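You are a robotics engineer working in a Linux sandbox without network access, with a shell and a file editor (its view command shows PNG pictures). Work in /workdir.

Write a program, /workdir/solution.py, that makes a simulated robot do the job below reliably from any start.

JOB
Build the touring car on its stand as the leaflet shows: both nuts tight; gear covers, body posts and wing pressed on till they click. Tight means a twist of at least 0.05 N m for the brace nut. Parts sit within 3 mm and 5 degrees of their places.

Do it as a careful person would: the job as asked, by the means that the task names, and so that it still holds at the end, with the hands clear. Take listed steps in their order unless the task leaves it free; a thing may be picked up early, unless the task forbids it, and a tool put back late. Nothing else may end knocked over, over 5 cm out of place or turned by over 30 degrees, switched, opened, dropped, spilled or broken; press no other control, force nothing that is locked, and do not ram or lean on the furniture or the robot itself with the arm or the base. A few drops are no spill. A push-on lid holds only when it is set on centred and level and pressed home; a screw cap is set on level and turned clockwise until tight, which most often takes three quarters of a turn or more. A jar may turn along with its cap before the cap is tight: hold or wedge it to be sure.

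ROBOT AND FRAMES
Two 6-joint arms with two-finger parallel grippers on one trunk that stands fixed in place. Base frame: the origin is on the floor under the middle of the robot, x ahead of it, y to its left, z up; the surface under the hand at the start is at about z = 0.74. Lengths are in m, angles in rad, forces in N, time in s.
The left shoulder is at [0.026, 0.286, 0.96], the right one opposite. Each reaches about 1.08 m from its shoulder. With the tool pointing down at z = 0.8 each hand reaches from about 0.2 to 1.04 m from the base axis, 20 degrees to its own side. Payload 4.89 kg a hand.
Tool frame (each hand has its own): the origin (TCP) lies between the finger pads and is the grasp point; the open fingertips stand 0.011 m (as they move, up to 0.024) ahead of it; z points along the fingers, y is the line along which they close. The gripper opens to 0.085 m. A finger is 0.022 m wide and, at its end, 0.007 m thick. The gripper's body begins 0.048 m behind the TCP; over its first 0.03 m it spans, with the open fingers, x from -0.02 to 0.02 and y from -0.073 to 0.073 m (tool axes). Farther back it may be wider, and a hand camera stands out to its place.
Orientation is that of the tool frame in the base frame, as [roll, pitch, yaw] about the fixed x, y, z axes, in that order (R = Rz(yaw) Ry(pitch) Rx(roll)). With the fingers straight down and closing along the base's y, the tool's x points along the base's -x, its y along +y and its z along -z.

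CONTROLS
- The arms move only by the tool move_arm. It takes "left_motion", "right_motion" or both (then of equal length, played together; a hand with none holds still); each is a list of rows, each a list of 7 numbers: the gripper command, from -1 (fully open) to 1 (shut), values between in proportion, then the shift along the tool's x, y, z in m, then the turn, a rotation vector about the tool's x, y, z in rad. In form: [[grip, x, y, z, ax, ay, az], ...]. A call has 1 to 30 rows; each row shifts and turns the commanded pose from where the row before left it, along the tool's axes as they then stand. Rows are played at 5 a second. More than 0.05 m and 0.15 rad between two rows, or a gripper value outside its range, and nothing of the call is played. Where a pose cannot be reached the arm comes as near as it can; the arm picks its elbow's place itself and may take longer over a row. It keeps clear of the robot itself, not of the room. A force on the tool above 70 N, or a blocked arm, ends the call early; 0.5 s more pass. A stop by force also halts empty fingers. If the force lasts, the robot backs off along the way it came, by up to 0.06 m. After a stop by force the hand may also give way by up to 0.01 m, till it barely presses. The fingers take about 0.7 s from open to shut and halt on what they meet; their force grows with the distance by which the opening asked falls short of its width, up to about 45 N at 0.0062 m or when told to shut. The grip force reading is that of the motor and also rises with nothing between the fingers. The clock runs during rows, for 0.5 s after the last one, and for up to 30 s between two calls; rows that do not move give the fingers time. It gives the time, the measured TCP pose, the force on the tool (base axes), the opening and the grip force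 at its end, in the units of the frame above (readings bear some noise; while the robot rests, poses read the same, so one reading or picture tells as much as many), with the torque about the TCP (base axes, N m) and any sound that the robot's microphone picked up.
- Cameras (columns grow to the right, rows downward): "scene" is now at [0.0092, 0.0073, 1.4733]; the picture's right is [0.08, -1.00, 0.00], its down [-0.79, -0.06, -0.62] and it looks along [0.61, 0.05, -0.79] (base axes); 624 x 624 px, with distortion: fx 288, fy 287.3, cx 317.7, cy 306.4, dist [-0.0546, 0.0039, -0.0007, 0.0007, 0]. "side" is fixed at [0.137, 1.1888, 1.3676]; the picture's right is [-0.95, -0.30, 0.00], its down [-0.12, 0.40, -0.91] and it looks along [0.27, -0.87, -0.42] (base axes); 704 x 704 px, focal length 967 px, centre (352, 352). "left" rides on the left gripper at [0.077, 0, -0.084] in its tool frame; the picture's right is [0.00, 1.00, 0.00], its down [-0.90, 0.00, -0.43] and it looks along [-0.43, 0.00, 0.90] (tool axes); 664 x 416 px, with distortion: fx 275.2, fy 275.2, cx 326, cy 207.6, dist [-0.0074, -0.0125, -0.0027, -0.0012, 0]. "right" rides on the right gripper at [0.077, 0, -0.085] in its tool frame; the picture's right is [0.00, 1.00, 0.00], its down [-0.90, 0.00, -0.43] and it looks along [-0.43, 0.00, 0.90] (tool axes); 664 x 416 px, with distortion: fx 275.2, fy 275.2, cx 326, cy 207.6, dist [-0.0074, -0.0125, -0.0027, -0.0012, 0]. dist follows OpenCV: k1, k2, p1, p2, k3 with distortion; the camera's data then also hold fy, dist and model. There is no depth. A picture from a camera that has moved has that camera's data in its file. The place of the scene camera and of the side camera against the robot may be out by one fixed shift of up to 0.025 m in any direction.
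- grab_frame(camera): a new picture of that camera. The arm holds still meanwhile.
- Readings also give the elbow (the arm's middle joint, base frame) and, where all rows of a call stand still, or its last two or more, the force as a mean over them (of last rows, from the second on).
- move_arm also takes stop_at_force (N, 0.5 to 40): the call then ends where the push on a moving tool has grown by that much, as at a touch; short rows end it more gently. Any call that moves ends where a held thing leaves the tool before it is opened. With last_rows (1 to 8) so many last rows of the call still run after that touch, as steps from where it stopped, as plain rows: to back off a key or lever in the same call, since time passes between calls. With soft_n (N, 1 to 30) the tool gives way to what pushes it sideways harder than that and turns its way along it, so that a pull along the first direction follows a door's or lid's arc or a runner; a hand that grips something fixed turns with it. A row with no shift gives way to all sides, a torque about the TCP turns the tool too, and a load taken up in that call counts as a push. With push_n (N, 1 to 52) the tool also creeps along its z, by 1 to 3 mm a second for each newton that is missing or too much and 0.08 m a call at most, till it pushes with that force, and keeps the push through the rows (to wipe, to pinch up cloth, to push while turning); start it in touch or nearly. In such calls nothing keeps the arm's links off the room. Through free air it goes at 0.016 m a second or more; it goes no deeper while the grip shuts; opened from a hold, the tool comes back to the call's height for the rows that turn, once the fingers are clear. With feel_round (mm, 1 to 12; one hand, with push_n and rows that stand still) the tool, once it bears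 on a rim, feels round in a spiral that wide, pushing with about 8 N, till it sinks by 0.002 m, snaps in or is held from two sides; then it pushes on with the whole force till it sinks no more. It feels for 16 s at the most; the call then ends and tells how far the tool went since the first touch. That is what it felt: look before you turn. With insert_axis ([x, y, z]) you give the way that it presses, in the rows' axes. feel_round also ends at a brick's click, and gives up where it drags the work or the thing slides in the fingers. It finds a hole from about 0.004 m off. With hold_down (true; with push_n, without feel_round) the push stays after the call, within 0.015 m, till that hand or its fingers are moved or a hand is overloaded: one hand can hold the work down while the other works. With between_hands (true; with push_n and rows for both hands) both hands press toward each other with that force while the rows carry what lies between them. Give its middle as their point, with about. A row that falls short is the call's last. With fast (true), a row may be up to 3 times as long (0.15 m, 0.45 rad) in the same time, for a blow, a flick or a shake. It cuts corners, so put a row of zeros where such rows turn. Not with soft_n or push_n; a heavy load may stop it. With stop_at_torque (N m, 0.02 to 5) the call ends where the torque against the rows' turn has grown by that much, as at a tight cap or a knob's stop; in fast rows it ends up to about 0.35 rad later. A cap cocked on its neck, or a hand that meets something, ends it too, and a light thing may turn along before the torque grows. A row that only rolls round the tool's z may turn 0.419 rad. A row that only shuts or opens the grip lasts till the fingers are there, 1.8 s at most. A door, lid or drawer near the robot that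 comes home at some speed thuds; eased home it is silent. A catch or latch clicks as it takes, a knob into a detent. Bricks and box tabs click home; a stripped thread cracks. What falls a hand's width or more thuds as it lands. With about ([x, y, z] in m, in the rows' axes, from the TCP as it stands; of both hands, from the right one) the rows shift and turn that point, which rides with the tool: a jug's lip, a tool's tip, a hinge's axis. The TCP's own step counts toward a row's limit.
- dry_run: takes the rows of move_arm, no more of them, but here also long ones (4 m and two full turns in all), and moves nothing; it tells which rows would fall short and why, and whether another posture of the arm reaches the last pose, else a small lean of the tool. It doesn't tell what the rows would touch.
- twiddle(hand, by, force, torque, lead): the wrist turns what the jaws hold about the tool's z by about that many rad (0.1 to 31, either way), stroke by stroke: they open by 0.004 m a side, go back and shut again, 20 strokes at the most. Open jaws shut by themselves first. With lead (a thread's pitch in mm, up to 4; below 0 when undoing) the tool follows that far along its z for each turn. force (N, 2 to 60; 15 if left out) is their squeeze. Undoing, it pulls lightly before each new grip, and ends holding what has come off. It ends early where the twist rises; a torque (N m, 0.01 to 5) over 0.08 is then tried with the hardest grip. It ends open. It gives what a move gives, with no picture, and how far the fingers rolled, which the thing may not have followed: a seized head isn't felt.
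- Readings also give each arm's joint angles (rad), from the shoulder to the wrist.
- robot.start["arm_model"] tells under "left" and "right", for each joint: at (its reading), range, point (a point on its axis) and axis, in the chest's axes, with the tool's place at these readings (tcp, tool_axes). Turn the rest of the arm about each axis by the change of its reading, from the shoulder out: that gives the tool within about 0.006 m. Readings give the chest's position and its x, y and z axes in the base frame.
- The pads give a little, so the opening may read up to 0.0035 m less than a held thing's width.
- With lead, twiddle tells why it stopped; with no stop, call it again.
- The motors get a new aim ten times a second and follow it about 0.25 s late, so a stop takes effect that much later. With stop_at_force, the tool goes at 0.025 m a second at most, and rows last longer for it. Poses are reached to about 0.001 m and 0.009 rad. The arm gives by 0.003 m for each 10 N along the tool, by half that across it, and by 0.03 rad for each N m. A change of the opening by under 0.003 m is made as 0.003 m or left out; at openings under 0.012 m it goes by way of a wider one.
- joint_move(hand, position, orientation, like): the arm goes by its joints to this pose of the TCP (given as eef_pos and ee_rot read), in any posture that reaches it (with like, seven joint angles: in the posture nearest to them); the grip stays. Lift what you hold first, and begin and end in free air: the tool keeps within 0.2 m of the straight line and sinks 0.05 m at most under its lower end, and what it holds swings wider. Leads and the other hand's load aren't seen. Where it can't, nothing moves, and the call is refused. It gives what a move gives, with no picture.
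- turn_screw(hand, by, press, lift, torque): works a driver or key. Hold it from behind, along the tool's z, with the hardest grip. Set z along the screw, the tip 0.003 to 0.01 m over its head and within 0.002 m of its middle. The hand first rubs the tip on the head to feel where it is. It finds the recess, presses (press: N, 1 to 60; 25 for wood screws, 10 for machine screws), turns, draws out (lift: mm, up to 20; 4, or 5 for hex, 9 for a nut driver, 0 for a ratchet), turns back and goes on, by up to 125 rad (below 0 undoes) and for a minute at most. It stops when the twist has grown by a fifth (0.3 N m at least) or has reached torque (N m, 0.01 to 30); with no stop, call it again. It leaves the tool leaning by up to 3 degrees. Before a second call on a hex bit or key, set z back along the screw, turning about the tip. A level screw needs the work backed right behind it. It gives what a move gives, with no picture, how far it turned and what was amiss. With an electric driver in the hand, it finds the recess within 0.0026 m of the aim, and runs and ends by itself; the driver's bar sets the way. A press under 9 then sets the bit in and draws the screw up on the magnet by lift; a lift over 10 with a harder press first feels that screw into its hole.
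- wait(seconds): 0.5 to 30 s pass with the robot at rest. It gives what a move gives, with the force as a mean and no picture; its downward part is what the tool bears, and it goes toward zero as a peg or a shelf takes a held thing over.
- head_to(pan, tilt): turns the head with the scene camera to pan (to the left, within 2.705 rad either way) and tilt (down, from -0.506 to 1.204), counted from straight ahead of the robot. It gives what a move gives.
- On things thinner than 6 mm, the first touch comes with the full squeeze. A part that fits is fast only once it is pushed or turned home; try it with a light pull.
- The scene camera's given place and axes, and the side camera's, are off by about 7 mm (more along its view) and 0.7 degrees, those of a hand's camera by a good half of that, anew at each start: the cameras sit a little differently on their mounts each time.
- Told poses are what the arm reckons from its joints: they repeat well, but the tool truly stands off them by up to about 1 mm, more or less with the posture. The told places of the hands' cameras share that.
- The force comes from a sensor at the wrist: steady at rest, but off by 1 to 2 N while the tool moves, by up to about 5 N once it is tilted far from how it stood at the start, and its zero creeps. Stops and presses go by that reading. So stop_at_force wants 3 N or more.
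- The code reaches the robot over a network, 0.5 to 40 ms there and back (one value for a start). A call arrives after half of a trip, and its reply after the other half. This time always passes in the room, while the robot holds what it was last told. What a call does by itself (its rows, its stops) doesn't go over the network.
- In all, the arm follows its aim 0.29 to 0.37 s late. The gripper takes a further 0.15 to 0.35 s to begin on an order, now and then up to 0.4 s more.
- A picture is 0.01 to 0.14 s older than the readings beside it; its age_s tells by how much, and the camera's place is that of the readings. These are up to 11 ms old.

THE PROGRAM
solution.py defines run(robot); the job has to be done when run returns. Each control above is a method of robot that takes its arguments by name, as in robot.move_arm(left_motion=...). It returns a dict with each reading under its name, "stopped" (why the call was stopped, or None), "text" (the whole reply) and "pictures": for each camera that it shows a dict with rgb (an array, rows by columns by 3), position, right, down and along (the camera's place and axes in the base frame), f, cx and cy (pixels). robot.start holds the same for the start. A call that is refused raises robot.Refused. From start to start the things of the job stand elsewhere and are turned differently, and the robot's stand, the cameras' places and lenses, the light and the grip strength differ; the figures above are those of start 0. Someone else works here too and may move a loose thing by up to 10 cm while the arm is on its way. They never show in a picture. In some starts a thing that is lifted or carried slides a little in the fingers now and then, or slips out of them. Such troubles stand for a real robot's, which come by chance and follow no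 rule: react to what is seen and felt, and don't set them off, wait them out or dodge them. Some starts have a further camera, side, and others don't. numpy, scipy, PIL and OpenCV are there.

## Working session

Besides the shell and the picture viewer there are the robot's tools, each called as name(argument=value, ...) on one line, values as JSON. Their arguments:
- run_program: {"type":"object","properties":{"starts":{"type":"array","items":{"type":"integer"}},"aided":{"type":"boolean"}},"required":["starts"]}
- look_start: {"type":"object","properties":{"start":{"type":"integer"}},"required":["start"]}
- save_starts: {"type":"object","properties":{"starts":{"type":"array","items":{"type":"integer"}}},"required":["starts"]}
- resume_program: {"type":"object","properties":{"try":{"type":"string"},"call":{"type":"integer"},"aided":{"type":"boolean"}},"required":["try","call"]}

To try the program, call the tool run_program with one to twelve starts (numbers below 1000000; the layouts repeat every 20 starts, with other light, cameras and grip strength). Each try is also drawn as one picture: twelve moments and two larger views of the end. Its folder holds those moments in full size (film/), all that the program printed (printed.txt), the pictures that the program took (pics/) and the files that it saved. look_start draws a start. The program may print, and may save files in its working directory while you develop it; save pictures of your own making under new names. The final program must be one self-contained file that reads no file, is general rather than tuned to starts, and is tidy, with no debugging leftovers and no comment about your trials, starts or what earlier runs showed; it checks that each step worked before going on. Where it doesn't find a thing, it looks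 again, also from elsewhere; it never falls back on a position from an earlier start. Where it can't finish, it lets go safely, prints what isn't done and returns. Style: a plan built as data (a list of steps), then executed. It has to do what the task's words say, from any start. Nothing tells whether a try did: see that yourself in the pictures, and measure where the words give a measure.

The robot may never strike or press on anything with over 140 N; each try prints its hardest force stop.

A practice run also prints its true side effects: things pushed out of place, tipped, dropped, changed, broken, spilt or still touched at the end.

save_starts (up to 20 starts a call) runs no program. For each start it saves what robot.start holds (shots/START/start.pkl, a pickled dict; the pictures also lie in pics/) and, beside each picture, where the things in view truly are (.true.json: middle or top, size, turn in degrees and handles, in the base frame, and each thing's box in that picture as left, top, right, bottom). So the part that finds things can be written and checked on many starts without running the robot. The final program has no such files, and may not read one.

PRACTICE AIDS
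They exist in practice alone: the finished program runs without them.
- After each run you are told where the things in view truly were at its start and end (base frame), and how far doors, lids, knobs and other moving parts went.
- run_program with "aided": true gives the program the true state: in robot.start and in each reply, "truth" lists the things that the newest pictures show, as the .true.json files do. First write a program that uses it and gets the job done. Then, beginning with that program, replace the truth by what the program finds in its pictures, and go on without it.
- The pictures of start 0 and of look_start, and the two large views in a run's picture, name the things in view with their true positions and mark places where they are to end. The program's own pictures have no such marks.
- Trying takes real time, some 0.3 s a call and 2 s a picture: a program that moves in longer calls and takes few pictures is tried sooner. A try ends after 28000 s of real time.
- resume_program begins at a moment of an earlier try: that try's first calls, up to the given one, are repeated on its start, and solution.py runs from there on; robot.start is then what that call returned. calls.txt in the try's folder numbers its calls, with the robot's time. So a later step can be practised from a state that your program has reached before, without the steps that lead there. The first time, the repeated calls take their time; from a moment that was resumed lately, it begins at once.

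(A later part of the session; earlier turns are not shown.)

```bash
cd /workdir; ls; wc -l src/*; cat src/a_geom.py
```

```text
data
old
pics
runs
shots
solution.py
src
start0
tmp
tools
  241 src/a_geom.py
  135 src/b_shapes.py
   89 src/c_kinds.py
  161 src/c_view.py
  154 src/d_hand.py
  273 src/e_find.py
  237 src/f_grasp.py
   26 src/g_seats.py
   33 src/x_collect.py
 1349 total
import functools
import itertools
import math
from dataclasses import dataclass

import cv2
import numpy as np
from scipy.optimize import least_squares
from scipy.spatial import ConvexHull, KDTree
from scipy.spatial.transform import Rotation

# ---------------------------------------------------------------------------
# Poses are 4 x 4 matrices; lengths are in mm, angles in rad.
# ---------------------------------------------------------------------------

X, Y, Z = np.eye(3)
DEG = math.pi / 180


def unit(v):
    return v / np.linalg.norm(v, axis=-1, keepdims=True)


def cross(a, b):
    return np.array([a[1] * b[2] - a[2] * b[1], a[2] * b[0] - a[0] * b[2], a[0] * b[1] - a[1] * b[0]])


def turn(axis, angle):
    return cv2.Rodrigues(np.asarray(axis, float) * angle)[0]


def rotvec(rot):
    return Rotation.from_matrix(rot[:3, :3]).as_rotvec()


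def pose_of(at=(0, 0, 0), rot=None):
    pose = np.eye(4)
    pose[:3, 3] = at
    if rot is not None:
        pose[:3, :3] = rot
    return pose


def inverse(pose):
    return pose_of(-pose[:3, :3].T @ pose[:3, 3], pose[:3, :3].T)


def moved(pose, points):
    return np.asarray(points, float) @ pose[:3, :3].T + pose[:3, 3]


def shifted(pose, by):
    return pose_of(pose[:3, 3] + by, pose[:3, :3])


def nudged(pose, step):
    """The pose after a shift step[:3] and a turn step[3:], both in its own axes."""
    return pose @ pose_of(step[:3], turn(step[3:], 1.0))


def offset(start, end):
    """The step that nudges start onto end."""
    between = inverse(start) @ end
    return np.r_[between[:3, 3], rotvec(between)]


def heading(pose):
    return math.atan2(pose[1, 0], pose[0, 0])


def angle_between(a, b):
    return math.atan2(math.hypot(*cross(a, b)), np.dot(a, b))


def swing(a, b):
    """The least rotation that takes direction a to direction b."""
    axis = np.cross(a, b)
    if np.linalg.norm(axis) < 1e-9:
        axis = np.cross(a, X if abs(a[0]) < 0.9 else Y)
    return turn(unit(axis), angle_between(a, b))


# ---------------------------------------------------------------------------
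# Shapes: unions of convex solids
# ---------------------------------------------------------------------------

@dataclass
class Solid:
    corners: np.ndarray
    colour: str
    traced: bool = True  # its edges show well in pictures


def box(xs, ys, zs, colour, traced=True):
    return Solid(np.array(list(itertools.product(xs, ys, zs)), float), colour, traced)


def prism(outline, axis, span, colour, traced=True):
    """A convex outline drawn out along axis 0, 1 or 2."""
    return Solid(np.array([np.insert(np.array(p, float), axis, s) for p in outline for s in span]), colour, traced)


def rod(axis, centre, profile, colour, traced=True):
    """A turned solid; profile lists (place along the axis, diameter)."""
    sides = 24 if max(d for _, d in profile) > 9 else 16
    angles = np.arange(sides) * 2 * math.pi / sides
    ring = np.c_[np.cos(angles), np.sin(angles)] / (1 + math.cos(math.pi / sides))
    return Solid(np.vstack([np.insert(ring * d + centre, axis, s, axis=1) for s, d in profile]), colour, traced)


def mirrored(solids, axis):
    flip = 1 - 2 * np.eye(3)[axis]
    return solids + [Solid(s.corners * flip, s.colour, s.traced) for s in solids]


def within(points, low, high):
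    inside = (points > low) & (points < high)
    return points[inside[:, 0] & inside[:, 1] & inside[:, 2]]


def faces_and_edges(corners):
    """The face planes of a convex solid and its edges (two ends, two faces)."""
    hull = ConvexHull(corners)
    same = np.abs(hull.equations[:, None] - hull.equations[None]).max(axis=2) < 1e-6
    first, face = np.unique(same.argmax(axis=1), return_inverse=True)
    edges = [(*corners[np.delete(hull.simplices[i], k)], face[i], face[j])
             for i, around in enumerate(hull.neighbors) for k, j in enumerate(around) if face[i] < face[j]]
    return hull.equations[first], edges


class Shape:
    """Convex solids with sample points along their edges; marks are rings drawn on a face."""

    def __init__(self, solids, marks=(), spacing=1.5):
        self.solids = solids
        self.corners = np.vstack([s.corners for s in solids])
        ends = np.cumsum([0] + [len(s.corners) for s in solids])
        self.spans = [slice(a, b) for a, b in zip(ends, ends[1:])]
        self.low, self.high = self.corners.min(axis=0), self.corners.max(axis=0)
        self.middle = (self.low + self.high) / 2
        self.radius = np.linalg.norm(self.corners - self.middle, axis=1).max()
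        planes, samples, self.first_plane = [], [], []
        for k, solid in enumerate(solids):
            faces, edges = faces_and_edges(solid.corners)
            self.first_plane.append(len(planes))
            for a, b, i, j in edges if solid.traced else ():
                length = np.linalg.norm(b - a)
                count = max(1, round(length / spacing))
                shared = [*(b - a) / length, *faces[i, :3], *faces[j, :3], k, len(planes) + i, len(planes) + j]
                samples += [[*point, *shared] for point in a + np.outer((np.arange(count) + 0.5) / count, b - a)]
            planes += list(faces)
        self.planes = np.array(planes)
        self.faces = np.split(self.planes, self.first_plane[1:])
        self.centres = np.array([s.corners.mean(axis=0) for s in solids])
        self.radii = np.array([np.linalg.norm(s.corners - c, axis=1).max() for s, c in zip(solids, self.centres)])
        self.bounds = np.array([(s.corners.min(axis=0), s.corners.max(axis=0)) for s in solids])
        samples = np.array(samples).reshape(-1, 15)
        samples = samples[~self._seams(samples)]
        for centre, normal, diameter in marks:
            frame = swing(Z, np.array(normal, float))
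            rim = [np.r_[centre + frame @ [math.cos(a), math.sin(a), 0] * diameter / 2,
                         frame @ [-math.sin(a), math.cos(a), 0], normal, np.zeros(3), -1, -1, -1]
                   for a in np.arange(0, 2 * math.pi, spacing / diameter)]
            samples = np.vstack([samples, rim])
        self.points, self.tangents, self.normals_a, self.normals_b = np.split(samples[:, :12], 4, axis=1)
        self.outline = np.vstack([self.corners, self.points])
        self.owner = samples[:, 12].astype(int)
        self.plane_ids = samples[:, 13:].astype(int)
        self.rounded = np.einsum('ij,ij->i', self.normals_a, self.normals_b) > math.cos(24 * DEG)

    def _seams(self, samples):
        """Which samples lie where one face runs on flush into another of the same colour."""
        points, tangents, first, second = np.split(samples[:, :12], 4, axis=1)
        colours = np.array([s.colour for s in self.solids])
        alike = colours[samples[:, 12].astype(int)][:, None] == colours[None]
        seam = self.distances(points).min(axis=1, initial=1) < -0.05
        for normal, other in ((first, second), (second, first)):
            onward = np.cross(tangents, normal)
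            onward *= np.sign(np.einsum('ij,ij->i', onward, other))[:, None]
            under = (self.distances(points + 0.2 * onward - 0.03 * normal) < 0) & alike
            over = self.distances(points + 0.2 * onward + 0.03 * normal) < 0
            seam |= under.any(axis=1) & ~over.any(axis=1)
        return seam

    def distances(self, points):
        """A lower bound of the signed distance from each point to each solid."""
        return np.maximum.reduceat(points @ self.planes[:, :3].T + self.planes[:, 3], self.first_plane, axis=1)

    def nearest(self, points, limit):
        """The least of these distances, or the limit."""
        points = within(points, self.low - limit, self.high + limit)
        least = limit
        if len(points):
            close = (self.bounds[:, 0] < points.max(axis=0) + limit) & (self.bounds[:, 1] > points.min(axis=0) - limit)
            for k in np.flatnonzero(close.all(axis=1)):
                near = within(points, self.bounds[k, 0] - limit, self.bounds[k, 1] + limit)
                if len(near):
                    least = min(least, (self.faces[k][:, :3] @ near.T + self.faces[k][:, 3:]).max(axis=0).min())
        return least

    def hides(self, eye, points, slack=0.4):
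        """Which points lie behind a solid as seen from the eye."""
        rays, to_solids = points - eye, self.centres - eye
        lengths = np.linalg.norm(rays, axis=1)
        cones = np.sqrt(np.maximum(np.sum(to_solids ** 2, axis=1) - self.radii ** 2, 0))
        passing = to_solids @ rays.T >= np.where(cones > 0, cones, -np.inf)[:, None] * lengths
        hidden = np.zeros(len(points), bool)
        for k in np.flatnonzero(passing.any(axis=1)):
            index, planes = np.flatnonzero(passing[k] & ~hidden), self.faces[k]
            slope = planes[:, :3] @ rays[index].T + 1e-12
            crossing = -(planes[:, :3] @ eye + planes[:, 3] + 0.02)[:, None] / slope
            enter, leave = np.where(slope < 0, crossing, 0).max(axis=0), np.where(slope > 0, crossing, 9).min(axis=0)
            hidden[index] = (enter < leave) & (enter < 1 - slack / lengths[index])
        return hidden

    def edges_seen(self, eye):
        """The indices of the samples that make an edge in a picture taken from the eye."""
        rays = unit(self.points - eye)
        a = np.einsum('ij,ij->i', rays, self.normals_a) < 0
        b = np.einsum('ij,ij->i', rays, self.normals_b) < 0
        lengthwise = np.abs(np.einsum('ij,ij->i', rays, self.tangents)) > 0.95
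        index = np.flatnonzero(np.where(self.rounded, a != b, a | b) & ~lengthwise)
        return index[~self.hides(eye, self.points[index])]


def gap(shape, pose, things, limit, enough=0):
    """The least distance, up to the limit, between the shape at that pose and the things (shape, pose).
    An overlap is negative and is measured only until it is deeper than enough."""
    least, to_shape = limit, inverse(pose)
    between = to_shape @ np.array([at for _, at in things])
    middles, halves = np.array([(other.middle, other.high - other.middle) for other, _ in things]).swapaxes(0, 1)[..., None]
    apart = np.abs((between[:, :3, :3] @ middles)[..., 0] + between[:, :3, 3] - shape.middle)
    spare = apart - (np.abs(between[:, :3, :3]) @ halves)[..., 0] - (shape.high - shape.middle)
    for k in np.flatnonzero(spare.max(axis=1) < limit):
        other = things[k][0]
        least = min(least, shape.nearest(moved(between[k], other.points), max(least, 0)))
        if least >= enough:
            least = min(least, other.nearest(moved(inverse(between[k]), shape.outline), max(least, 0)))
        if least < enough:
            break
    return least
```

```bash
cd /workdir; cat src/b_shapes.py src/c_kinds.py src/g_seats.py
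```

```text
# ---------------------------------------------------------------------------
# The kit. The car's frame lies on the mat under the chassis: x to the rear, z up.
# ---------------------------------------------------------------------------

PLATE = 22.0


def rounded(a, b, corner):
    return [(sx * (a - dx), sy * (b - dy)) for sx in (-1, 1) for sy in (-1, 1) for dx, dy in ((0, corner), (corner, 0))]


def block(a, b, top, colour, chamfer=1.5):
    """A box with a chamfer round its foot."""
    levels = ((chamfer, 0), (0, chamfer), (0, top))
    return Solid(np.array([(sx * (a - c), sy * (b - c), z) for sx in (-1, 1) for sy in (-1, 1) for c, z in levels]), colour)


def tray(x, y, length, width):
    section = ((0, 0), (0, 4.5), (1.5, 6), (2.4, 6), (2.4, 0))
    wall = lambda centre, half, side: [(centre + side * (half + out), PLATE + up) for out, up in section]
    a, b = length / 2, width / 2
    return ([prism(wall(y, b, side), 0, (x - a - 2.4, x + a + 2.4), 'black') for side in (-1, 1)]
            + [prism(wall(x, a, side), 1, (y - b, y + b), 'black') for side in (-1, 1)])


def chassis_shape():
    plate = [prism(outline, 2, (18.4, PLATE), 'white') for outline in (
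        [(sx * x, sy * y) for sx in (-1, 1) for sy in (-1, 1) for x, y in ((70.6, 54), (87.6, 22))],
        [(x, s * 22) for s in (-1, 1) for x in (-130, -87.6)],
        [(x, s * y) for s in (-1, 1) for x, y in ((-130, 22), (-142, 30), (-160, 30))],
        [(x, s * y) for s in (-1, 1) for x, y in ((87.6, 22), (140, 22), (160, 10))])]
    gearbox = mirrored([box((77, 93.5), (12.2, 17), (PLATE, 51.5), 'black'),
                        box((93.5, 106.5), (12.2, 17), (PLATE, 35.5), 'black'),
                        box((106.5, 123), (12.2, 17), (PLATE, 51.5), 'black'),
                        box((77, 80.5), (4.5, 12.2), (PLATE, 51.5), 'black')], 1)
    gearbox += [box((77, 80.5), (-4.5, 4.5), (PLATE, 37), 'black'),
                box((120, 123), (-12.2, 12.2), (PLATE, 51.5), 'black'),
                rod(2, (131, 0), [(PLATE, 9), (61.5, 9)], 'red'),
                rod(2, (131, 0), [(61.5, 5.5), (74.5, 5.5)], 'white')]
    studs = [solid for x in (-32, 60) for solid in (rod(2, (x, -35), [(PLATE, 9), (40.3, 9)], 'red'),
                                                    rod(2, (x, -35), [(40.3, 4), (53, 4)], 'white'))]
    cradle = [box((x - 2.8, x + 2.8), ys, (PLATE, top), 'red') for x in (16, 44)
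              for ys, top in (((9.1, 12.6), 44), ((12.6, 41.6), 27.5), ((41.6, 45.1), 44))]
    cradle += [box(xs, (20.1, 34.1), (PLATE, 33), 'red') for xs in ((4.5, 7.5), (52.5, 55.5))]
    ends = mirrored([rod(2, (-151.5, 16), [(PLATE, 5.6), (40, 5.6)], 'black')], 1)
    ends += [box((146.2, 157.8), (-9, 9), (PLATE, 51), 'black'), box((149.7, 154.3), (-5.7, 5.7), (51, 62), 'black')]
    trays = tray(14, -35, 73.2, 31.2) + tray(-56, -35, 21.2, 27.2) + tray(-55.3, 33, 16.4, 33.2) + tray(-16.5, 33, 31.2, 27.2)
    return Shape(plate + mirrored(gearbox, 0) + studs + cradle + ends + trays, spacing=2)


def fixture_shape():
    """What stands fixed on the mat: the stand with its pegs, and the rests and chocks for loose parts."""
    def lump(x, y, length, width, top):
        return box((x - length / 2, x + length / 2), (y - width / 2, y + width / 2), (0, top), 'grey')

    stand = [lump(40, 57.5, 12, 4, 21), lump(90, 29, 5, 5, 21)]
    chocks = [lump(x, 70, 5, 18, 3) for x in (225.5, 259)]
    paired = mirrored(stand + chocks, 1) + [lump(90, -130, 6, 28, 8), lump(322, -20, 4, 4, 4)]
    brace_rests = [lump(x, -197, 6, 20, 8) for x in (-197.5, -133)]
    cradle = [lump(x, y, 5, width, top) for x in (114, 142) for y, width, top in ((-213.5, 3.5, 19), (-197.5, 28.5, 3), (-181.5, 3.5, 19))]
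    shaft_rests = [lump(x, -198, 6, 13, 20) for x in (208, 339)]
    return Shape(mirrored(paired, 0) + brace_rests + cradle + shaft_rests + [lump(0, 0, 114, 60, 19)], spacing=2)


def holes(places, faces, diameter):
    return [((*place, z), normal, diameter) for place in places for z, normal in zip(faces, (-Z, Z))]


CHASSIS, FIXTURES = chassis_shape(), fixture_shape()
MAT = box((-352, 352), (-245, 92), (-8, 0), 'grey', traced=False)
ROOM = Shape([MAT, box((-900, 1500), (-700, 400), (-60, -8), 'green', traced=False),  # table
              prism([(122, -8), (240, 208), (340, -8)], 0, (-168, 168), 'white'),  # leaflet
              box((-900, 1500), (380, 500), (-8, 900), 'white', traced=False),  # wall
              box((-400, 400), (200, 380), (480, 900), 'grey', traced=False),  # shelf
              box((545, 1500), (-60, 380), (-8, 70), 'grey', traced=False),  # the next table's things
              box((545, 1500), (120, 380), (70, 250), 'white', traced=False)], spacing=8)

SHAPES = dict(
    battery=Shape([block(36, 15, 19, 'purple')]),
    brace=Shape([prism(rounded(54, 7, 1.5), 2, (0, 4), 'yellow'), box((-18, 18), (-4, 4), (4, 12), 'yellow')],
                holes([(-46, 0), (46, 0)], (0, 4), 5)),
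    nut=Shape([rod(2, (0, 0), [(0, 10), (3, 10)], 'brass'), rod(2, (0, 0), [(3, 16), (13, 16)], 'brass')],
              holes([(0, 0)], (0, 13), 4.2), spacing=1),
    control=Shape([box((-15, 15), (-13, 13), (0, 8.5), 'black'), box((-15, 15), (-13, 13), (8.5, 11.5), 'green')]
                  + [box((-15, 15), (y - 0.9, y + 0.9), (11.5, 20), 'green') for y in np.linspace(-11.6, 11.6, 7)]),
    servo=Shape([box((-7.5, 7.5), (-16, 16), (0, 27), 'blue'), rod(2, (0, -10), [(27, 11), (30, 11)], 'black'),
                 prism([(4, -14), (4, -6), (-15, -8), (-15, -12)], 2, (30, 32.5), 'white')]),
    receiver=Shape([block(10, 13, 16, 'white')]),
    motor=Shape([rod(0, (0, 0), [(-22, 28), (-15, 28)], 'black'), rod(0, (0, 0), [(-15, 28), (22, 28)], 'white'),
                 rod(0, (0, 0), [(22, 3), (26, 3)], 'white'), rod(0, (0, 0), [(26, 17.5), (32, 17.5)], 'brass')]),
    axle=Shape([rod(1, (0, 0), [(-3, 25.5), (3, 25.5)], 'cream')]
               + mirrored([rod(1, (0, 0), [(3, 22), (9.5, 22), (11, 19.5)], 'cream'),
                           rod(1, (0, 0), [(11, 12), (17, 12)], 'white'), rod(1, (0, 0), [(17, 6), (58, 6)], 'white'),
                           rod(1, (0, 0), [(58, 54), (61, 60), (79, 60), (82, 54)], 'black')], 1),
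               [((0, s * y, 0), (0, s * out, 0), 46) for s in (-1, 1) for y, out in ((58, -1), (82, 1))]),
    shaft=Shape([rod(0, (0, 0), [(-76, 6), (56, 6)], 'red'), rod(0, (0, 0), [(56, 36.5), (62, 36.5)], 'white'),
                 rod(0, (0, 0), [(62, 6), (76, 6)], 'red')]
                + mirrored([rod(0, (0, 0), [(76, 8), (81, 8)], 'white'),
                            rod(0, (0, 0), [(81, 10.5), (82, 10.5), (86, 6)], 'grey')], 0)),
    cover=Shape([box((-26, 26), (-20, 20), (10, 12.5), 'orange')]
                + mirrored([box((-26, 26), (17.5, 20), (0, 10), 'orange')], 1)
                + mirrored([box((23.5, 26), (-17.5, 17.5), (0, 10), 'orange')], 0)),
    deck=Shape([prism(rounded(140, 11, 3), 2, (0, 3), 'black'), box((-20, 20), (-5, 5), (3, 13), 'green')],
               holes([(-131, 0), (131, 0)], (0, 3), 6.5), spacing=2),
    post=Shape([rod(2, (0, 0), [(0, 13), (19, 13), (20, 11)], 'white'), rod(2, (0, 0), [(20, 6.4), (32, 5.2)], 'white')],
               [((0, 0, 0), -Z, 7)], spacing=1),
    wing=Shape([box((-5.6, 7), (-9.3, 9.3), (0, 21), 'teal'),
                prism([(-9, 21), (-9, 27.5), (21, 33), (21, 29)], 1, (-48, 48), 'teal')]
               + mirrored([prism([(-10, 18.7), (-10, 29.6), (22.5, 36.8), (22.5, 18.7)], 1, (48, 50), 'teal')], 1)),
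    bumper=Shape([prism([(-16.2, 0)] + [(x, s * y) for s in (-1, 1) for x, y in
                                        ((-12.6, 27), (-3, 44), (0, 46), (8.5, 46), (11, 43.5))], 2, (0, 16), 'grey')],
                 holes([(0, -16), (0, 16)], (0, 16), 7)),
)


def tip_reach(opening):
    """How far the fingertips stand ahead of the TCP."""
    return math.sqrt(57.5 ** 2 - (opening / 2 - 5.5) ** 2) - 33


@functools.cache
def gripper_shape(opening):
    """Fingers and palm in the tool's frame."""
    tip, pad = tip_reach(opening), opening / 2
    finger = [box((-11, 11), (pad, pad + 7.5), (tip - 37.5, tip), 'black'),
              prism([(pad + 7.5, tip - 6), (pad + 13, tip - 6), (pad + 32, tip - 43), (pad + 7.5, tip - 43)],
                    0, (-8, 8), 'black'),
              prism([(pad, tip - 37.5), (pad + 32, tip - 41), (pad + 32, tip - 55), (42, -75), (0, -75), (0, -48)],
                    0, (-20, 20), 'black')]
    return Shape(mirrored(finger, 1), spacing=3)


WRIST_SHAPE = Shape([rod(2, (0, 0), [(-150, 90), (-104, 80), (-70, 76)], 'black'),
                     rod(2, (0, 0), [(-300, 100), (-150, 90)], 'black'),
                     box((-57, 100), (-15, 15), (-121, -84), 'black')], spacing=8)
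@dataclass(eq=False)
class Kind:
    """A sort of part. key is the colour it is noticed by; spin is the axis it is round about, if any;
    twin says that a half turn about its z leaves it the same."""
    name: str
    key: str
    spin: np.ndarray = None
    twin: bool = False
    plain: bool = False
    count: int = 1

    def __post_init__(self):
        self.shape = SHAPES[self.name]
        hulls = [ConvexHull(s.corners) for s in self.shape.solids]
        keyed = np.array([h.area * (s.colour == self.key) for h, s in zip(hulls, self.shape.solids)])
        self.key_point = np.average(self.shape.centres, axis=0, weights=keyed)
        self.key_area = keyed.sum() / 4
        self.mass_point = np.average(self.shape.centres, axis=0, weights=[h.volume for h in hulls])
        self.ups = self.resting_ways()

    def resting_ways(self):
        """The directions that can point up while the part lies still, upright first."""
        around = np.array([np.cos(np.arange(24) * 15 * DEG), np.sin(np.arange(24) * 15 * DEG), np.zeros(24)])
        ups = [Z]
        for plane in faces_and_edges(self.shape.corners)[0]:
            foot = self.shape.corners[self.shape.corners @ plane[:3] + plane[3] > -0.3]
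            wide = ((foot - self.mass_point) @ swing(Z, plane[:3]) @ around).max(axis=0).min() > 0.4
            if wide and all(self.apart(-plane[:3], up) > 12 * DEG for up in ups):
                ups.append(-plane[:3])
        return ups

    def apart(self, a, b):
        """The angle between two directions of the part, as far as its symmetry tells them apart."""
        if self.spin is not None:
            return abs(angle_between(a, self.spin) - angle_between(b, self.spin))
        return min(angle_between(a, b * flip) for flip in ([1, 1, 1], [-1, -1, 1])[:1 + self.twin])

    def resting(self, up, yaw, place):
        """The pose in which the part lies with its key point over the place."""
        rot = turn(Z, yaw) @ swing(up, Z)
        x, y, _ = rot @ self.key_point
        return pose_of(place - np.array([x, y, (self.shape.corners @ up).min()]), rot)


KINDS = {kind.name: kind for kind in (
    Kind('axle', 'cream', spin=Y, twin=True, count=2), Kind('deck', 'green', twin=True), Kind('shaft', 'red', spin=X),
    Kind('battery', 'purple', twin=True, plain=True), Kind('wing', 'teal'), Kind('cover', 'orange', twin=True, count=2),
    Kind('brace', 'yellow', twin=True), Kind('servo', 'blue'), Kind('control', 'green', twin=True),
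    Kind('motor', 'white', spin=X), Kind('bumper', 'grey', plain=True), Kind('nut', 'brass', spin=Z, count=2),
    Kind('receiver', 'white', twin=True, plain=True), Kind('post', 'white', spin=Z, count=2))}


@dataclass(eq=False)
class Part:
    """One part. Its pose is in the base frame while it is loose and in the car's once it is fitted;
    it is None while the part is in a hand or has not been found."""
    kind: Kind
    pose: np.ndarray = None
    fitted: bool = False
    last_seen: np.ndarray = None


class Bench:
    """What is known of the workplace. The mat's frame is the car's, but stays put when the chassis shifts."""

    def __init__(self, car):
        self.car = car
        self.mat = pose_of(car[:3, 3], turn(Z, heading(car)))
        self.parts = [Part(kind) for kind in KINDS.values() for _ in range(kind.count)]

    def things(self, but=None):
        """The shapes on the mat with their poses."""
        return [(CHASSIS, self.car), (FIXTURES, self.mat)] + [
            (part.kind.shape, self.car @ part.pose if part.fitted else part.pose)
            for part in self.parts if part.pose is not None and part is not but]

    def obstacles(self, but=None):
        return [(ROOM, self.mat)] + self.things(but)

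    def level(self, points):
        """The height of the mat or the table under the points."""
        low, high = MAT.corners.min(axis=0), MAT.corners.max(axis=0)
        local = moved(inverse(self.mat), points)
        return self.mat[2, 3] + low[2] * ((local < low + 4) | (local > high - 4))[..., :2].any(axis=-1)

    def holds(self, place):
        """Whether a part of the kit can lie there."""
        x, y, _ = moved(inverse(self.mat), place)
        return abs(x) < 530 and -300 < y < (125 if abs(x) < 175 else 260)
@dataclass(eq=False)
class Seat:
    """Where a part belongs in the car's frame. It begins to engage at the entry height over that place, and
    rests proud of it until it is screwed or pressed home. dodge is a level offset at which the part has to
    come down to the entry height."""
    name: str
    at: tuple
    entry: float
    proud: float = 0
    screwed: bool = False
    dodge: tuple = (0, 0)

    def __post_init__(self):
        self.kind = KINDS[self.name]
        self.poses = equivalents(self.kind, pose_of(self.at))
        over = (self.entry + 3) * Z
        self.way = [over] + [over + (*self.dodge, rise) for rise in (0, 25)] * any(self.dodge)


SEATS = [Seat('battery', (14, -35, 22), 6), Seat('brace', (14, -35, 41), 12),
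         Seat('nut', (-32, -35, 45), 8, 6.3, screwed=True), Seat('nut', (60, -35, 45), 8, 6.3, screwed=True),
         Seat('control', (-16.5, 33, 22), 6), Seat('servo', (-55.3, 33, 22), 6), Seat('receiver', (-56, -35, 22), 6),
         Seat('motor', (30, 27.1, 41.6), 14), Seat('axle', (-100, 0, 41.6), 18), Seat('axle', (100, 0, 41.6), 18),
         Seat('shaft', (0, 0, 41.5), 15), Seat('cover', (-100, 0, 46.75), 5, 2), Seat('cover', (100, 0, 46.75), 5, 2),
         Seat('deck', (0, 0, 61.5), 13.5), Seat('post', (-131, 0, 64.5), 10.5, 2), Seat('post', (131, 0, 64.5), 10.5, 2),
         Seat('wing', (152, 0, 51), 11, 2), Seat('bumper', (-151.5, 0, 22), 18, dodge=(-6, 0))]
```

```bash
cd /workdir; cat src/d_hand.py src/c_view.py
```

```text
# ---------------------------------------------------------------------------
# The arms
# ---------------------------------------------------------------------------

DOWN = np.diag([-1.0, 1.0, -1.0])
OPEN = 85.0


class Trouble(Exception):
    """A step did not go as planned."""


@dataclass(eq=False)
class Load:
    """A held part, its pose in the tool's frame, and the width between the pads."""
    part: Part
    pose: np.ndarray
    width: float


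class Hand:
    """One arm with its gripper and camera. Rows add up on the commanded pose, which is kept in aim."""

    WRIST, ASIDE, LINK, REACH, ROLL = 242, 134, 100, 800, 2.98

    def __init__(self, robot, side):
        self.robot, self.side = robot, side
        self.sign = 1 if side == 'left' else -1
        start = robot.start
        self.base = (np.array(start['chest position']) + start['arm_model'][side]['point'][0]) * 1000
        self.read(start)
        self.aim = self.pose
        self.asked, self.load = OPEN, None
        self.home = pose_of((420, self.sign * 600, 1080), DOWN)
        self.told_mount = inverse(self.pose) @ told_pose(start['pictures'][side])
        self.mount, self.calibrated = self.told_mount, False
        self.mat_colour = np.array([146, 151, 141], np.float32)

    def read(self, reply):
        value = lambda name: np.array(reply[f'{self.side}_{name}'])
        self.pose = pose_of(value('eef_pos') * 1000, Rotation.from_euler('xyz', value('ee_rot')).as_matrix())
        self.opening = float(value('opening')) * 1000
        self.force = value('mean force' if f'{self.side}_mean force' in reply else 'ft_force')
        self.text = reply.get('text', '')

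    def wrist(self, position, along):
        """The tool's axes with the last joint at zero."""
        x, y, _ = position - self.WRIST * along - self.base
        bearing = math.atan2(y, x) + self.sign * math.asin(min(1, self.ASIDE / math.hypot(x, y)))
        back = unit(cross((-math.sin(bearing), math.cos(bearing), 0), along))
        return np.array([back, cross(along, back), along]).T

    def posture(self, pose):
        """How far the arm is stretched, the height of its wrist and the angle of its last joint."""
        position, along = pose[:3, 3], pose[:3, 2]
        frame = self.wrist(position, along)
        joint = position - self.WRIST * along + self.LINK * frame[:, 0]
        stretch = math.sqrt(max(0, np.sum(np.square(joint - self.base)) - self.ASIDE ** 2))
        return stretch, joint[2], heading(frame.T @ pose[:3, :3])

    def reaches(self, pose, floor):
        """Whether the arm gets to the pose, with its wrist well above the floor and not far on the other's side."""
        stretch, height, roll = self.posture(pose)
        return 200 < stretch < self.REACH and height > floor + 122 and abs(roll) < self.ROLL and self.sign * pose[1, 3] > -330

    def strain(self, pose):
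        """A cost for poses near the limits of the arm or on the other's side."""
        stretch, _, roll = self.posture(pose)
        return 0.03 * max(0, stretch - self.REACH + 50) + max(0, abs(roll) - 2.2) + 0.005 * max(0, 60 - self.sign * pose[1, 3])

    def line(self, start, goal, step=40):
        """Poses along a straight line; the last joint turns the way that stays within its range."""
        way, tilt = goal[:3, 3] - start[:3, 3], rotvec(swing(start[:3, 2], goal[:3, 2]))
        roll, length = self.posture(start)[2], np.linalg.norm(way)
        spin = self.posture(goal)[2] - roll
        count = max(1, math.ceil(max(length / step, (abs(spin) + np.linalg.norm(tilt)) / 0.13 + length / 60)))
        poses = []
        for t in np.arange(1, count + 1) / count:
            position = start[:3, 3] + t * way
            poses.append(pose_of(position, self.wrist(position, turn(tilt, t) @ start[:3, 2]) @ turn(Z, roll + t * spin)))
        return poses

    def rows(self, poses):
        rows = []
        for pose in poses:
            step = offset(self.aim, pose)
            rows.append([1 - 2 * self.asked / OPEN, *(step[:3] / 1000).tolist(), *step[3:].tolist()])
            self.aim = pose
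        return rows

    def play(self, poses, **options):
        """Runs through the poses; tells whether the arm was stopped on the way."""
        for first in range(0, len(poses), 30):
            reply = self.robot.move_arm(**{f'{self.side}_motion': self.rows(poses[first:first + 30])}, **options)
            self.read(reply)
            error = offset(self.aim, self.pose)
            if reply['stopped'] or 'heard' in self.text: note('   ', self.side, reply['stopped'], [l for l in self.text.split('\n') if 'heard' in l], self.force)  #dbg
            if reply['stopped']:
                self.aim = self.pose
            elif np.linalg.norm(error[:3]) < 1.2:
                self.aim = nudged(self.aim, 0.2 * error)
            if self.load and self.opening < self.asked + 1:
                part, self.load = self.load.part, None
                part.last_seen = self.pose[:3, 3]
                raise Trouble(f'the {part.kind.name} slipped out of the fingers')
            if reply['stopped']:
                return True
        return False

    def follow(self, poses):
        """Moves through free air and comes to rest at the last pose."""
        if self.play(poses + poses[-1:]) or np.linalg.norm(self.pose[:3, 3] - poses[-1][:3, 3]) > 5:
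            note('    short by', self.pose[:3, 3] - poses[-1][:3, 3], self.posture(poses[-1]), self.text[-300:])  #dbg
            self.aim = self.pose
            raise Trouble(f'the {self.side} arm did not get where it was sent')

    def go(self, goal):
        self.follow(self.line(self.aim, goal))

    def creep(self, goal, force, step=5):
        """Moves slowly to the goal; tells whether the push grew by that force on the way."""
        return self.play(self.line(self.aim, goal, step), stop_at_force=force)

    def settle(self, goal, size):
        """Takes out what is left of the way to the goal, for a thing of that size."""
        for _ in range(3):
            error = offset(self.pose, goal)
            if np.linalg.norm(error[:2]) < 0.25 and abs(error[2]) < 1 and np.linalg.norm(error[3:]) * size < 0.3:
                break
            if self.play(self.line(self.aim, nudged(self.aim, error), 5), stop_at_force=8):
                break

    def grip(self, opening):
        self.asked = min(max(opening, 0), OPEN)
        self.play([self.aim] * 3)

    def look(self):
        return View(self.robot.grab_frame(camera=self.side)['pictures'][self.side], self)

    def body(self, pose):
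        """The shapes of the hand and its load with the tool at that pose."""
        load = [(self.load.part.kind.shape, pose @ self.load.pose)] if self.load else []
        return [(gripper_shape(round(self.asked)), pose), (WRIST_SHAPE, pose)] + load

    def view_pose(self, target, bearing, slant, distance):
        """The tool pose that has the target in the clear part of the picture, seen from the given distance
        along a ray that is slanted from straight down toward the bearing."""
        ray = turn(Z, bearing) @ turn(Y, -slant) @ np.c_[Y, X, -Z]
        return pose_of(target - distance * ray[:, 2], ray @ turn(X, -15 * DEG)) @ inverse(self.mount)

    def leaned(self, pose, pivot):
        """The pose, then the same leaned ever farther about the pivot, the way that lengthens the reach."""
        axis = unit(np.cross(pivot - self.base, Z))
        return [pose_of(pivot, turn(axis, lean * DEG)) @ shifted(pose, -pivot) for lean in range(0, 45, 6)]
# ---------------------------------------------------------------------------
# Pictures, and fitting a shape to the edges in them
# ---------------------------------------------------------------------------

def told_pose(picture):
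    u, _, vt = np.linalg.svd(np.array([picture['right'], picture['down'], picture['along']]).T)
    return pose_of(np.array(picture['position']) * 1000, u @ vt)


# Each colour's tint against the mat's (log red/green, log blue/green), the least and the most that a pixel may
# have of it, how far it may stray to the side, and the range of its log brightness.
COLOURS = dict(
    purple=((0.33, 0.62), 0.3, 2.0, 0.12, (-1.6, 0.7)),
    yellow=((0.2, -1.2), 0.45, 2.0, 0.11, (-1.0, 0.9)),
    brass=((0.21, -0.68), 0.45, 1.7, 0.1, (-1.4, 0.7)),
    orange=((0.68, -0.95), 0.45, 2.0, 0.2, (-1.4, 0.9)),
    cream=((0.08, -0.12), 0.55, 1.9, 0.045, (-0.7, 0.7)),
    red=((1.35, 0.24), 0.27, 2.0, 0.22, (-1.8, 0.8)),
    green=((-1.0, -0.68), 0.38, 3.5, 0.25, (-1.8, 0.7)),
    teal=((-1.0, 0.02), 0.4, 2.0, 0.16, (-1.5, 0.7)),
    blue=((-0.4, 0.62), 0.35, 2.0, 0.22, (-1.6, 0.7)),
    white=((0.03, 0.065), 0.45, 2.5, 0.04, (-0.7, 2.0)),
    grey=((0.02, 0.08), 0.35, 2.4, 0.055, (-1.5, -0.02)),
    black=((0.025, 0.1), 0.1, 3.0, 0.12, (-9.0, -0.45)),
)


def ramp(values, middle, width):
    return (0.5 + (values - middle) / width).clip(0, 1)


class View:
    """A picture of a hand's camera; clear marks the pixels that the fingers leave free."""

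    def __init__(self, picture, hand):
        self.hand, self.rgb = hand, np.asarray(picture['rgb'], np.uint8)
        self.focal = np.array([picture['f'], picture.get('fy', picture['f'])])
        self.centre = np.array([picture['cx'], picture['cy']])
        self.dist = np.array(picture.get('dist', np.zeros(5)), float)
        self.tool = told_pose(picture) @ inverse(hand.told_mount)
        self.size = np.array(self.rgb.shape[1::-1])
        fingers = np.zeros(self.rgb.shape[:2], np.uint8)
        for solid in gripper_shape(round(np.clip(hand.opening, 0, OPEN))).solids:
            fill(fingers, self.project(moved(inverse(hand.mount), solid.corners)), 1)
        margin = 5 if hand.calibrated else 41
        self.clear = cv2.dilate(fingers, np.ones((margin, margin), np.uint8)) == 0
        self.tints, self.maps = None, {}

    @property
    def pose(self):
        return self.tool @ self.hand.mount

    def project(self, points):
        """Pixels of points given in the camera's frame; far outside the picture for those it can't see."""
        flat = (points[:, :2] / np.maximum(points[:, 2:], 1e-3)).clip(-9, 9)
        k1, k2, p1, p2, _ = self.dist
        r2 = np.minimum(np.square(flat).sum(axis=1, keepdims=True), 2.8)
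        skew = np.array([p2, p1])
        return (flat * (1 + r2 * (k1 + k2 * r2) + 2 * flat @ skew[:, None]) + r2 * skew) * self.focal + self.centre

    def pixels(self, points):
        return self.project(moved(inverse(self.pose), points))

    def shows(self, pixels, margin=3):
        inside = ((pixels >= margin) & (pixels < self.size - 1 - margin)).all(axis=1)
        column, row = np.rint(pixels[inside]).astype(int).T
        inside[inside] = self.clear[row, column]
        return inside

    def colour(self, name):
        """How much each pixel looks like that colour (0 to 255)."""
        if self.tints is None:
            logs = np.log(cv2.GaussianBlur(self.rgb.astype(np.float32), (0, 0), 0.7) / self.hand.mat_colour + 0.05)
            tints = np.stack([logs[..., 0] - logs[..., 1], logs[..., 2] - logs[..., 1], logs.max(axis=2)])
            mat = tints[:, (np.hypot(tints[0], tints[1]) < 0.025) & (tints[2] > -0.6)]
            if mat.shape[1] > 8000:
                tints -= (np.median(mat, axis=1) - [0, 0, 0.05])[:, None, None]
            self.tints = tints.astype(np.float16)
        if name not in self.maps:
            (a, b), least, most, stray, (darkest, brightest) = COLOURS[name]
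            red, blue, light = self.tints.astype(np.float32)
            share, aside = (red * a + blue * b) / (a * a + b * b), np.abs(red * b - blue * a) / math.hypot(a, b)
            likeness = (ramp(share, least, 0.3) * ramp(-share, -most, 0.6) * ramp(-aside, -stray, 0.8 * stray)
                        * ramp(light, darkest, 0.3) * ramp(-light, -brightest, 0.3))
            self.maps[name] = (255 * likeness).astype(np.uint8)
        return self.maps[name]

    def ground_point(self, pixel, height):
        """Where the ray through the pixel meets the level plane at that height."""
        matrix = np.array([[self.focal[0], 0, self.centre[0]], [0, self.focal[1], self.centre[1]], [0, 0, 1]])
        flat = cv2.undistortPoints(np.array([[pixel]], float), matrix, self.dist)[0, 0]
        ray, eye = self.pose[:3, :3] @ [*flat, 1], self.pose[:3, 3]
        return eye + ray * (height - eye[2]) / min(ray[2], -1e-3)


def fill(canvas, pixels, value):
    cv2.fillConvexPoly(canvas, cv2.convexHull((pixels * 16).astype(np.int32)), value, cv2.LINE_8, 4)


def find_edges(image, pixels, normals, reach):
    """For each pixel the signed way along its normal to the likeliest edge, and that edge's strength."""
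    step = 0.5 if reach < 5 else 1.0
    ways = np.arange(-reach - 1 - step, reach + 1 + step + 0.01, step)
    spots = pixels[:, None] + ways[None, :, None] * normals[:, None]
    along = normals[:, None, ::-1] * [1, -1]
    profile = sum(cv2.remap(image, (spots + s * along).astype(np.float32), None, cv2.INTER_CUBIC,
                            borderMode=cv2.BORDER_REPLICATE).astype(np.float32) for s in (-1, 0, 1)) / 3
    slope = np.linalg.norm(profile[:, 2:] - profile[:, :-2], axis=2) / (2 * step)
    left, middle, right = slope[:, :-2], slope[:, 1:-1], slope[:, 2:]
    ways = ways[2:-2]
    merit = np.where((middle >= left) & (middle > right), middle * np.exp(-(ways / reach) ** 2), 0)
    rows, best = np.arange(len(pixels)), merit.argmax(axis=1)
    left, middle, right = left[rows, best], middle[rows, best], right[rows, best]
    fine = (0.5 * (right - left) / np.maximum(2 * middle - left - right, 1e-6)).clip(-0.5, 0.5)
    return ways[best] + fine * step, np.where(merit[rows, best] > 0, middle, 0)


def edges_in_view(shape, pose, view, others):
    """The shape's edge samples that the view shows, given other shapes at their poses."""
    eye = view.pose[:3, 3]
    index = shape.edges_seen(moved(inverse(pose), eye))
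    index = index[view.shows(view.pixels(moved(pose, shape.points[index])))]
    for other, at in others:
        to_other = inverse(at)
        index = index[~other.hides(moved(to_other, eye), moved(to_other @ pose, shape.points[index]))]
    return index


def edge_rows(shape, pose, view, index, reach):
    """Linear equations for a step of the pose that brings these edge samples onto the picture's edges."""
    local = inverse(view.pose) @ pose
    points = moved(local, shape.points[index])
    pixels = view.project(points)
    rates = np.stack([view.project(points + 0.01 * axis) - pixels for axis in local[:3, :3].T], axis=2) * 100
    normals = unit(np.einsum('ijk,ik->ij', rates, shape.tangents[index]))[:, ::-1] * [1, -1]
    pull = np.einsum('ij,ijk->ik', normals, rates)
    return np.c_[pull, np.cross(shape.points[index], pull)], *find_edges(view.rgb, pixels, normals, reach)


def fit(shape, pose, views, spread, others=(), axes=np.eye(3), reaches=(4, 3, 2, 1.5, 1.5)):
    """The pose that matches the pictures' edges, and how well each edge sample agrees (0 to 1).
    spread says how far the shape's middle may shift along the axes and turn about them."""
    to_axes = axes.T @ pose[:3, :3]
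    stiffness = np.block([[to_axes, to_axes @ np.cross(np.eye(3), shape.middle).T], [np.zeros((3, 3)), to_axes]])
    stiffness /= np.array(spread)[:, None]
    start, prior = pose, stiffness.T @ stiffness
    for turn_number, reach in enumerate(reaches):
        if turn_number % 2 == 0:
            seen = [(view, edges_in_view(shape, pose, view, others)) for view in views]
        found = [edge_rows(shape, pose, view, index, reach) for view, index in seen if len(index)]
        if not found:
            return start, np.zeros(1)
        rows, ways, strength = map(np.concatenate, zip(*found))
        step = np.zeros(6)
        for scale in (0.8, 0.5, 0.35, 0.3):
            miss = (ways - rows @ step) / max(scale * reach, 0.7)
            weight = strength ** 2 / (strength ** 2 + 64) / (1 + miss ** 2) ** 2
            step = np.linalg.solve(rows.T @ (rows * weight[:, None]) + prior,
                                   rows.T @ (weight * ways) + prior @ offset(pose, start))
        pose = nudged(pose, step)
    return pose, weight
```

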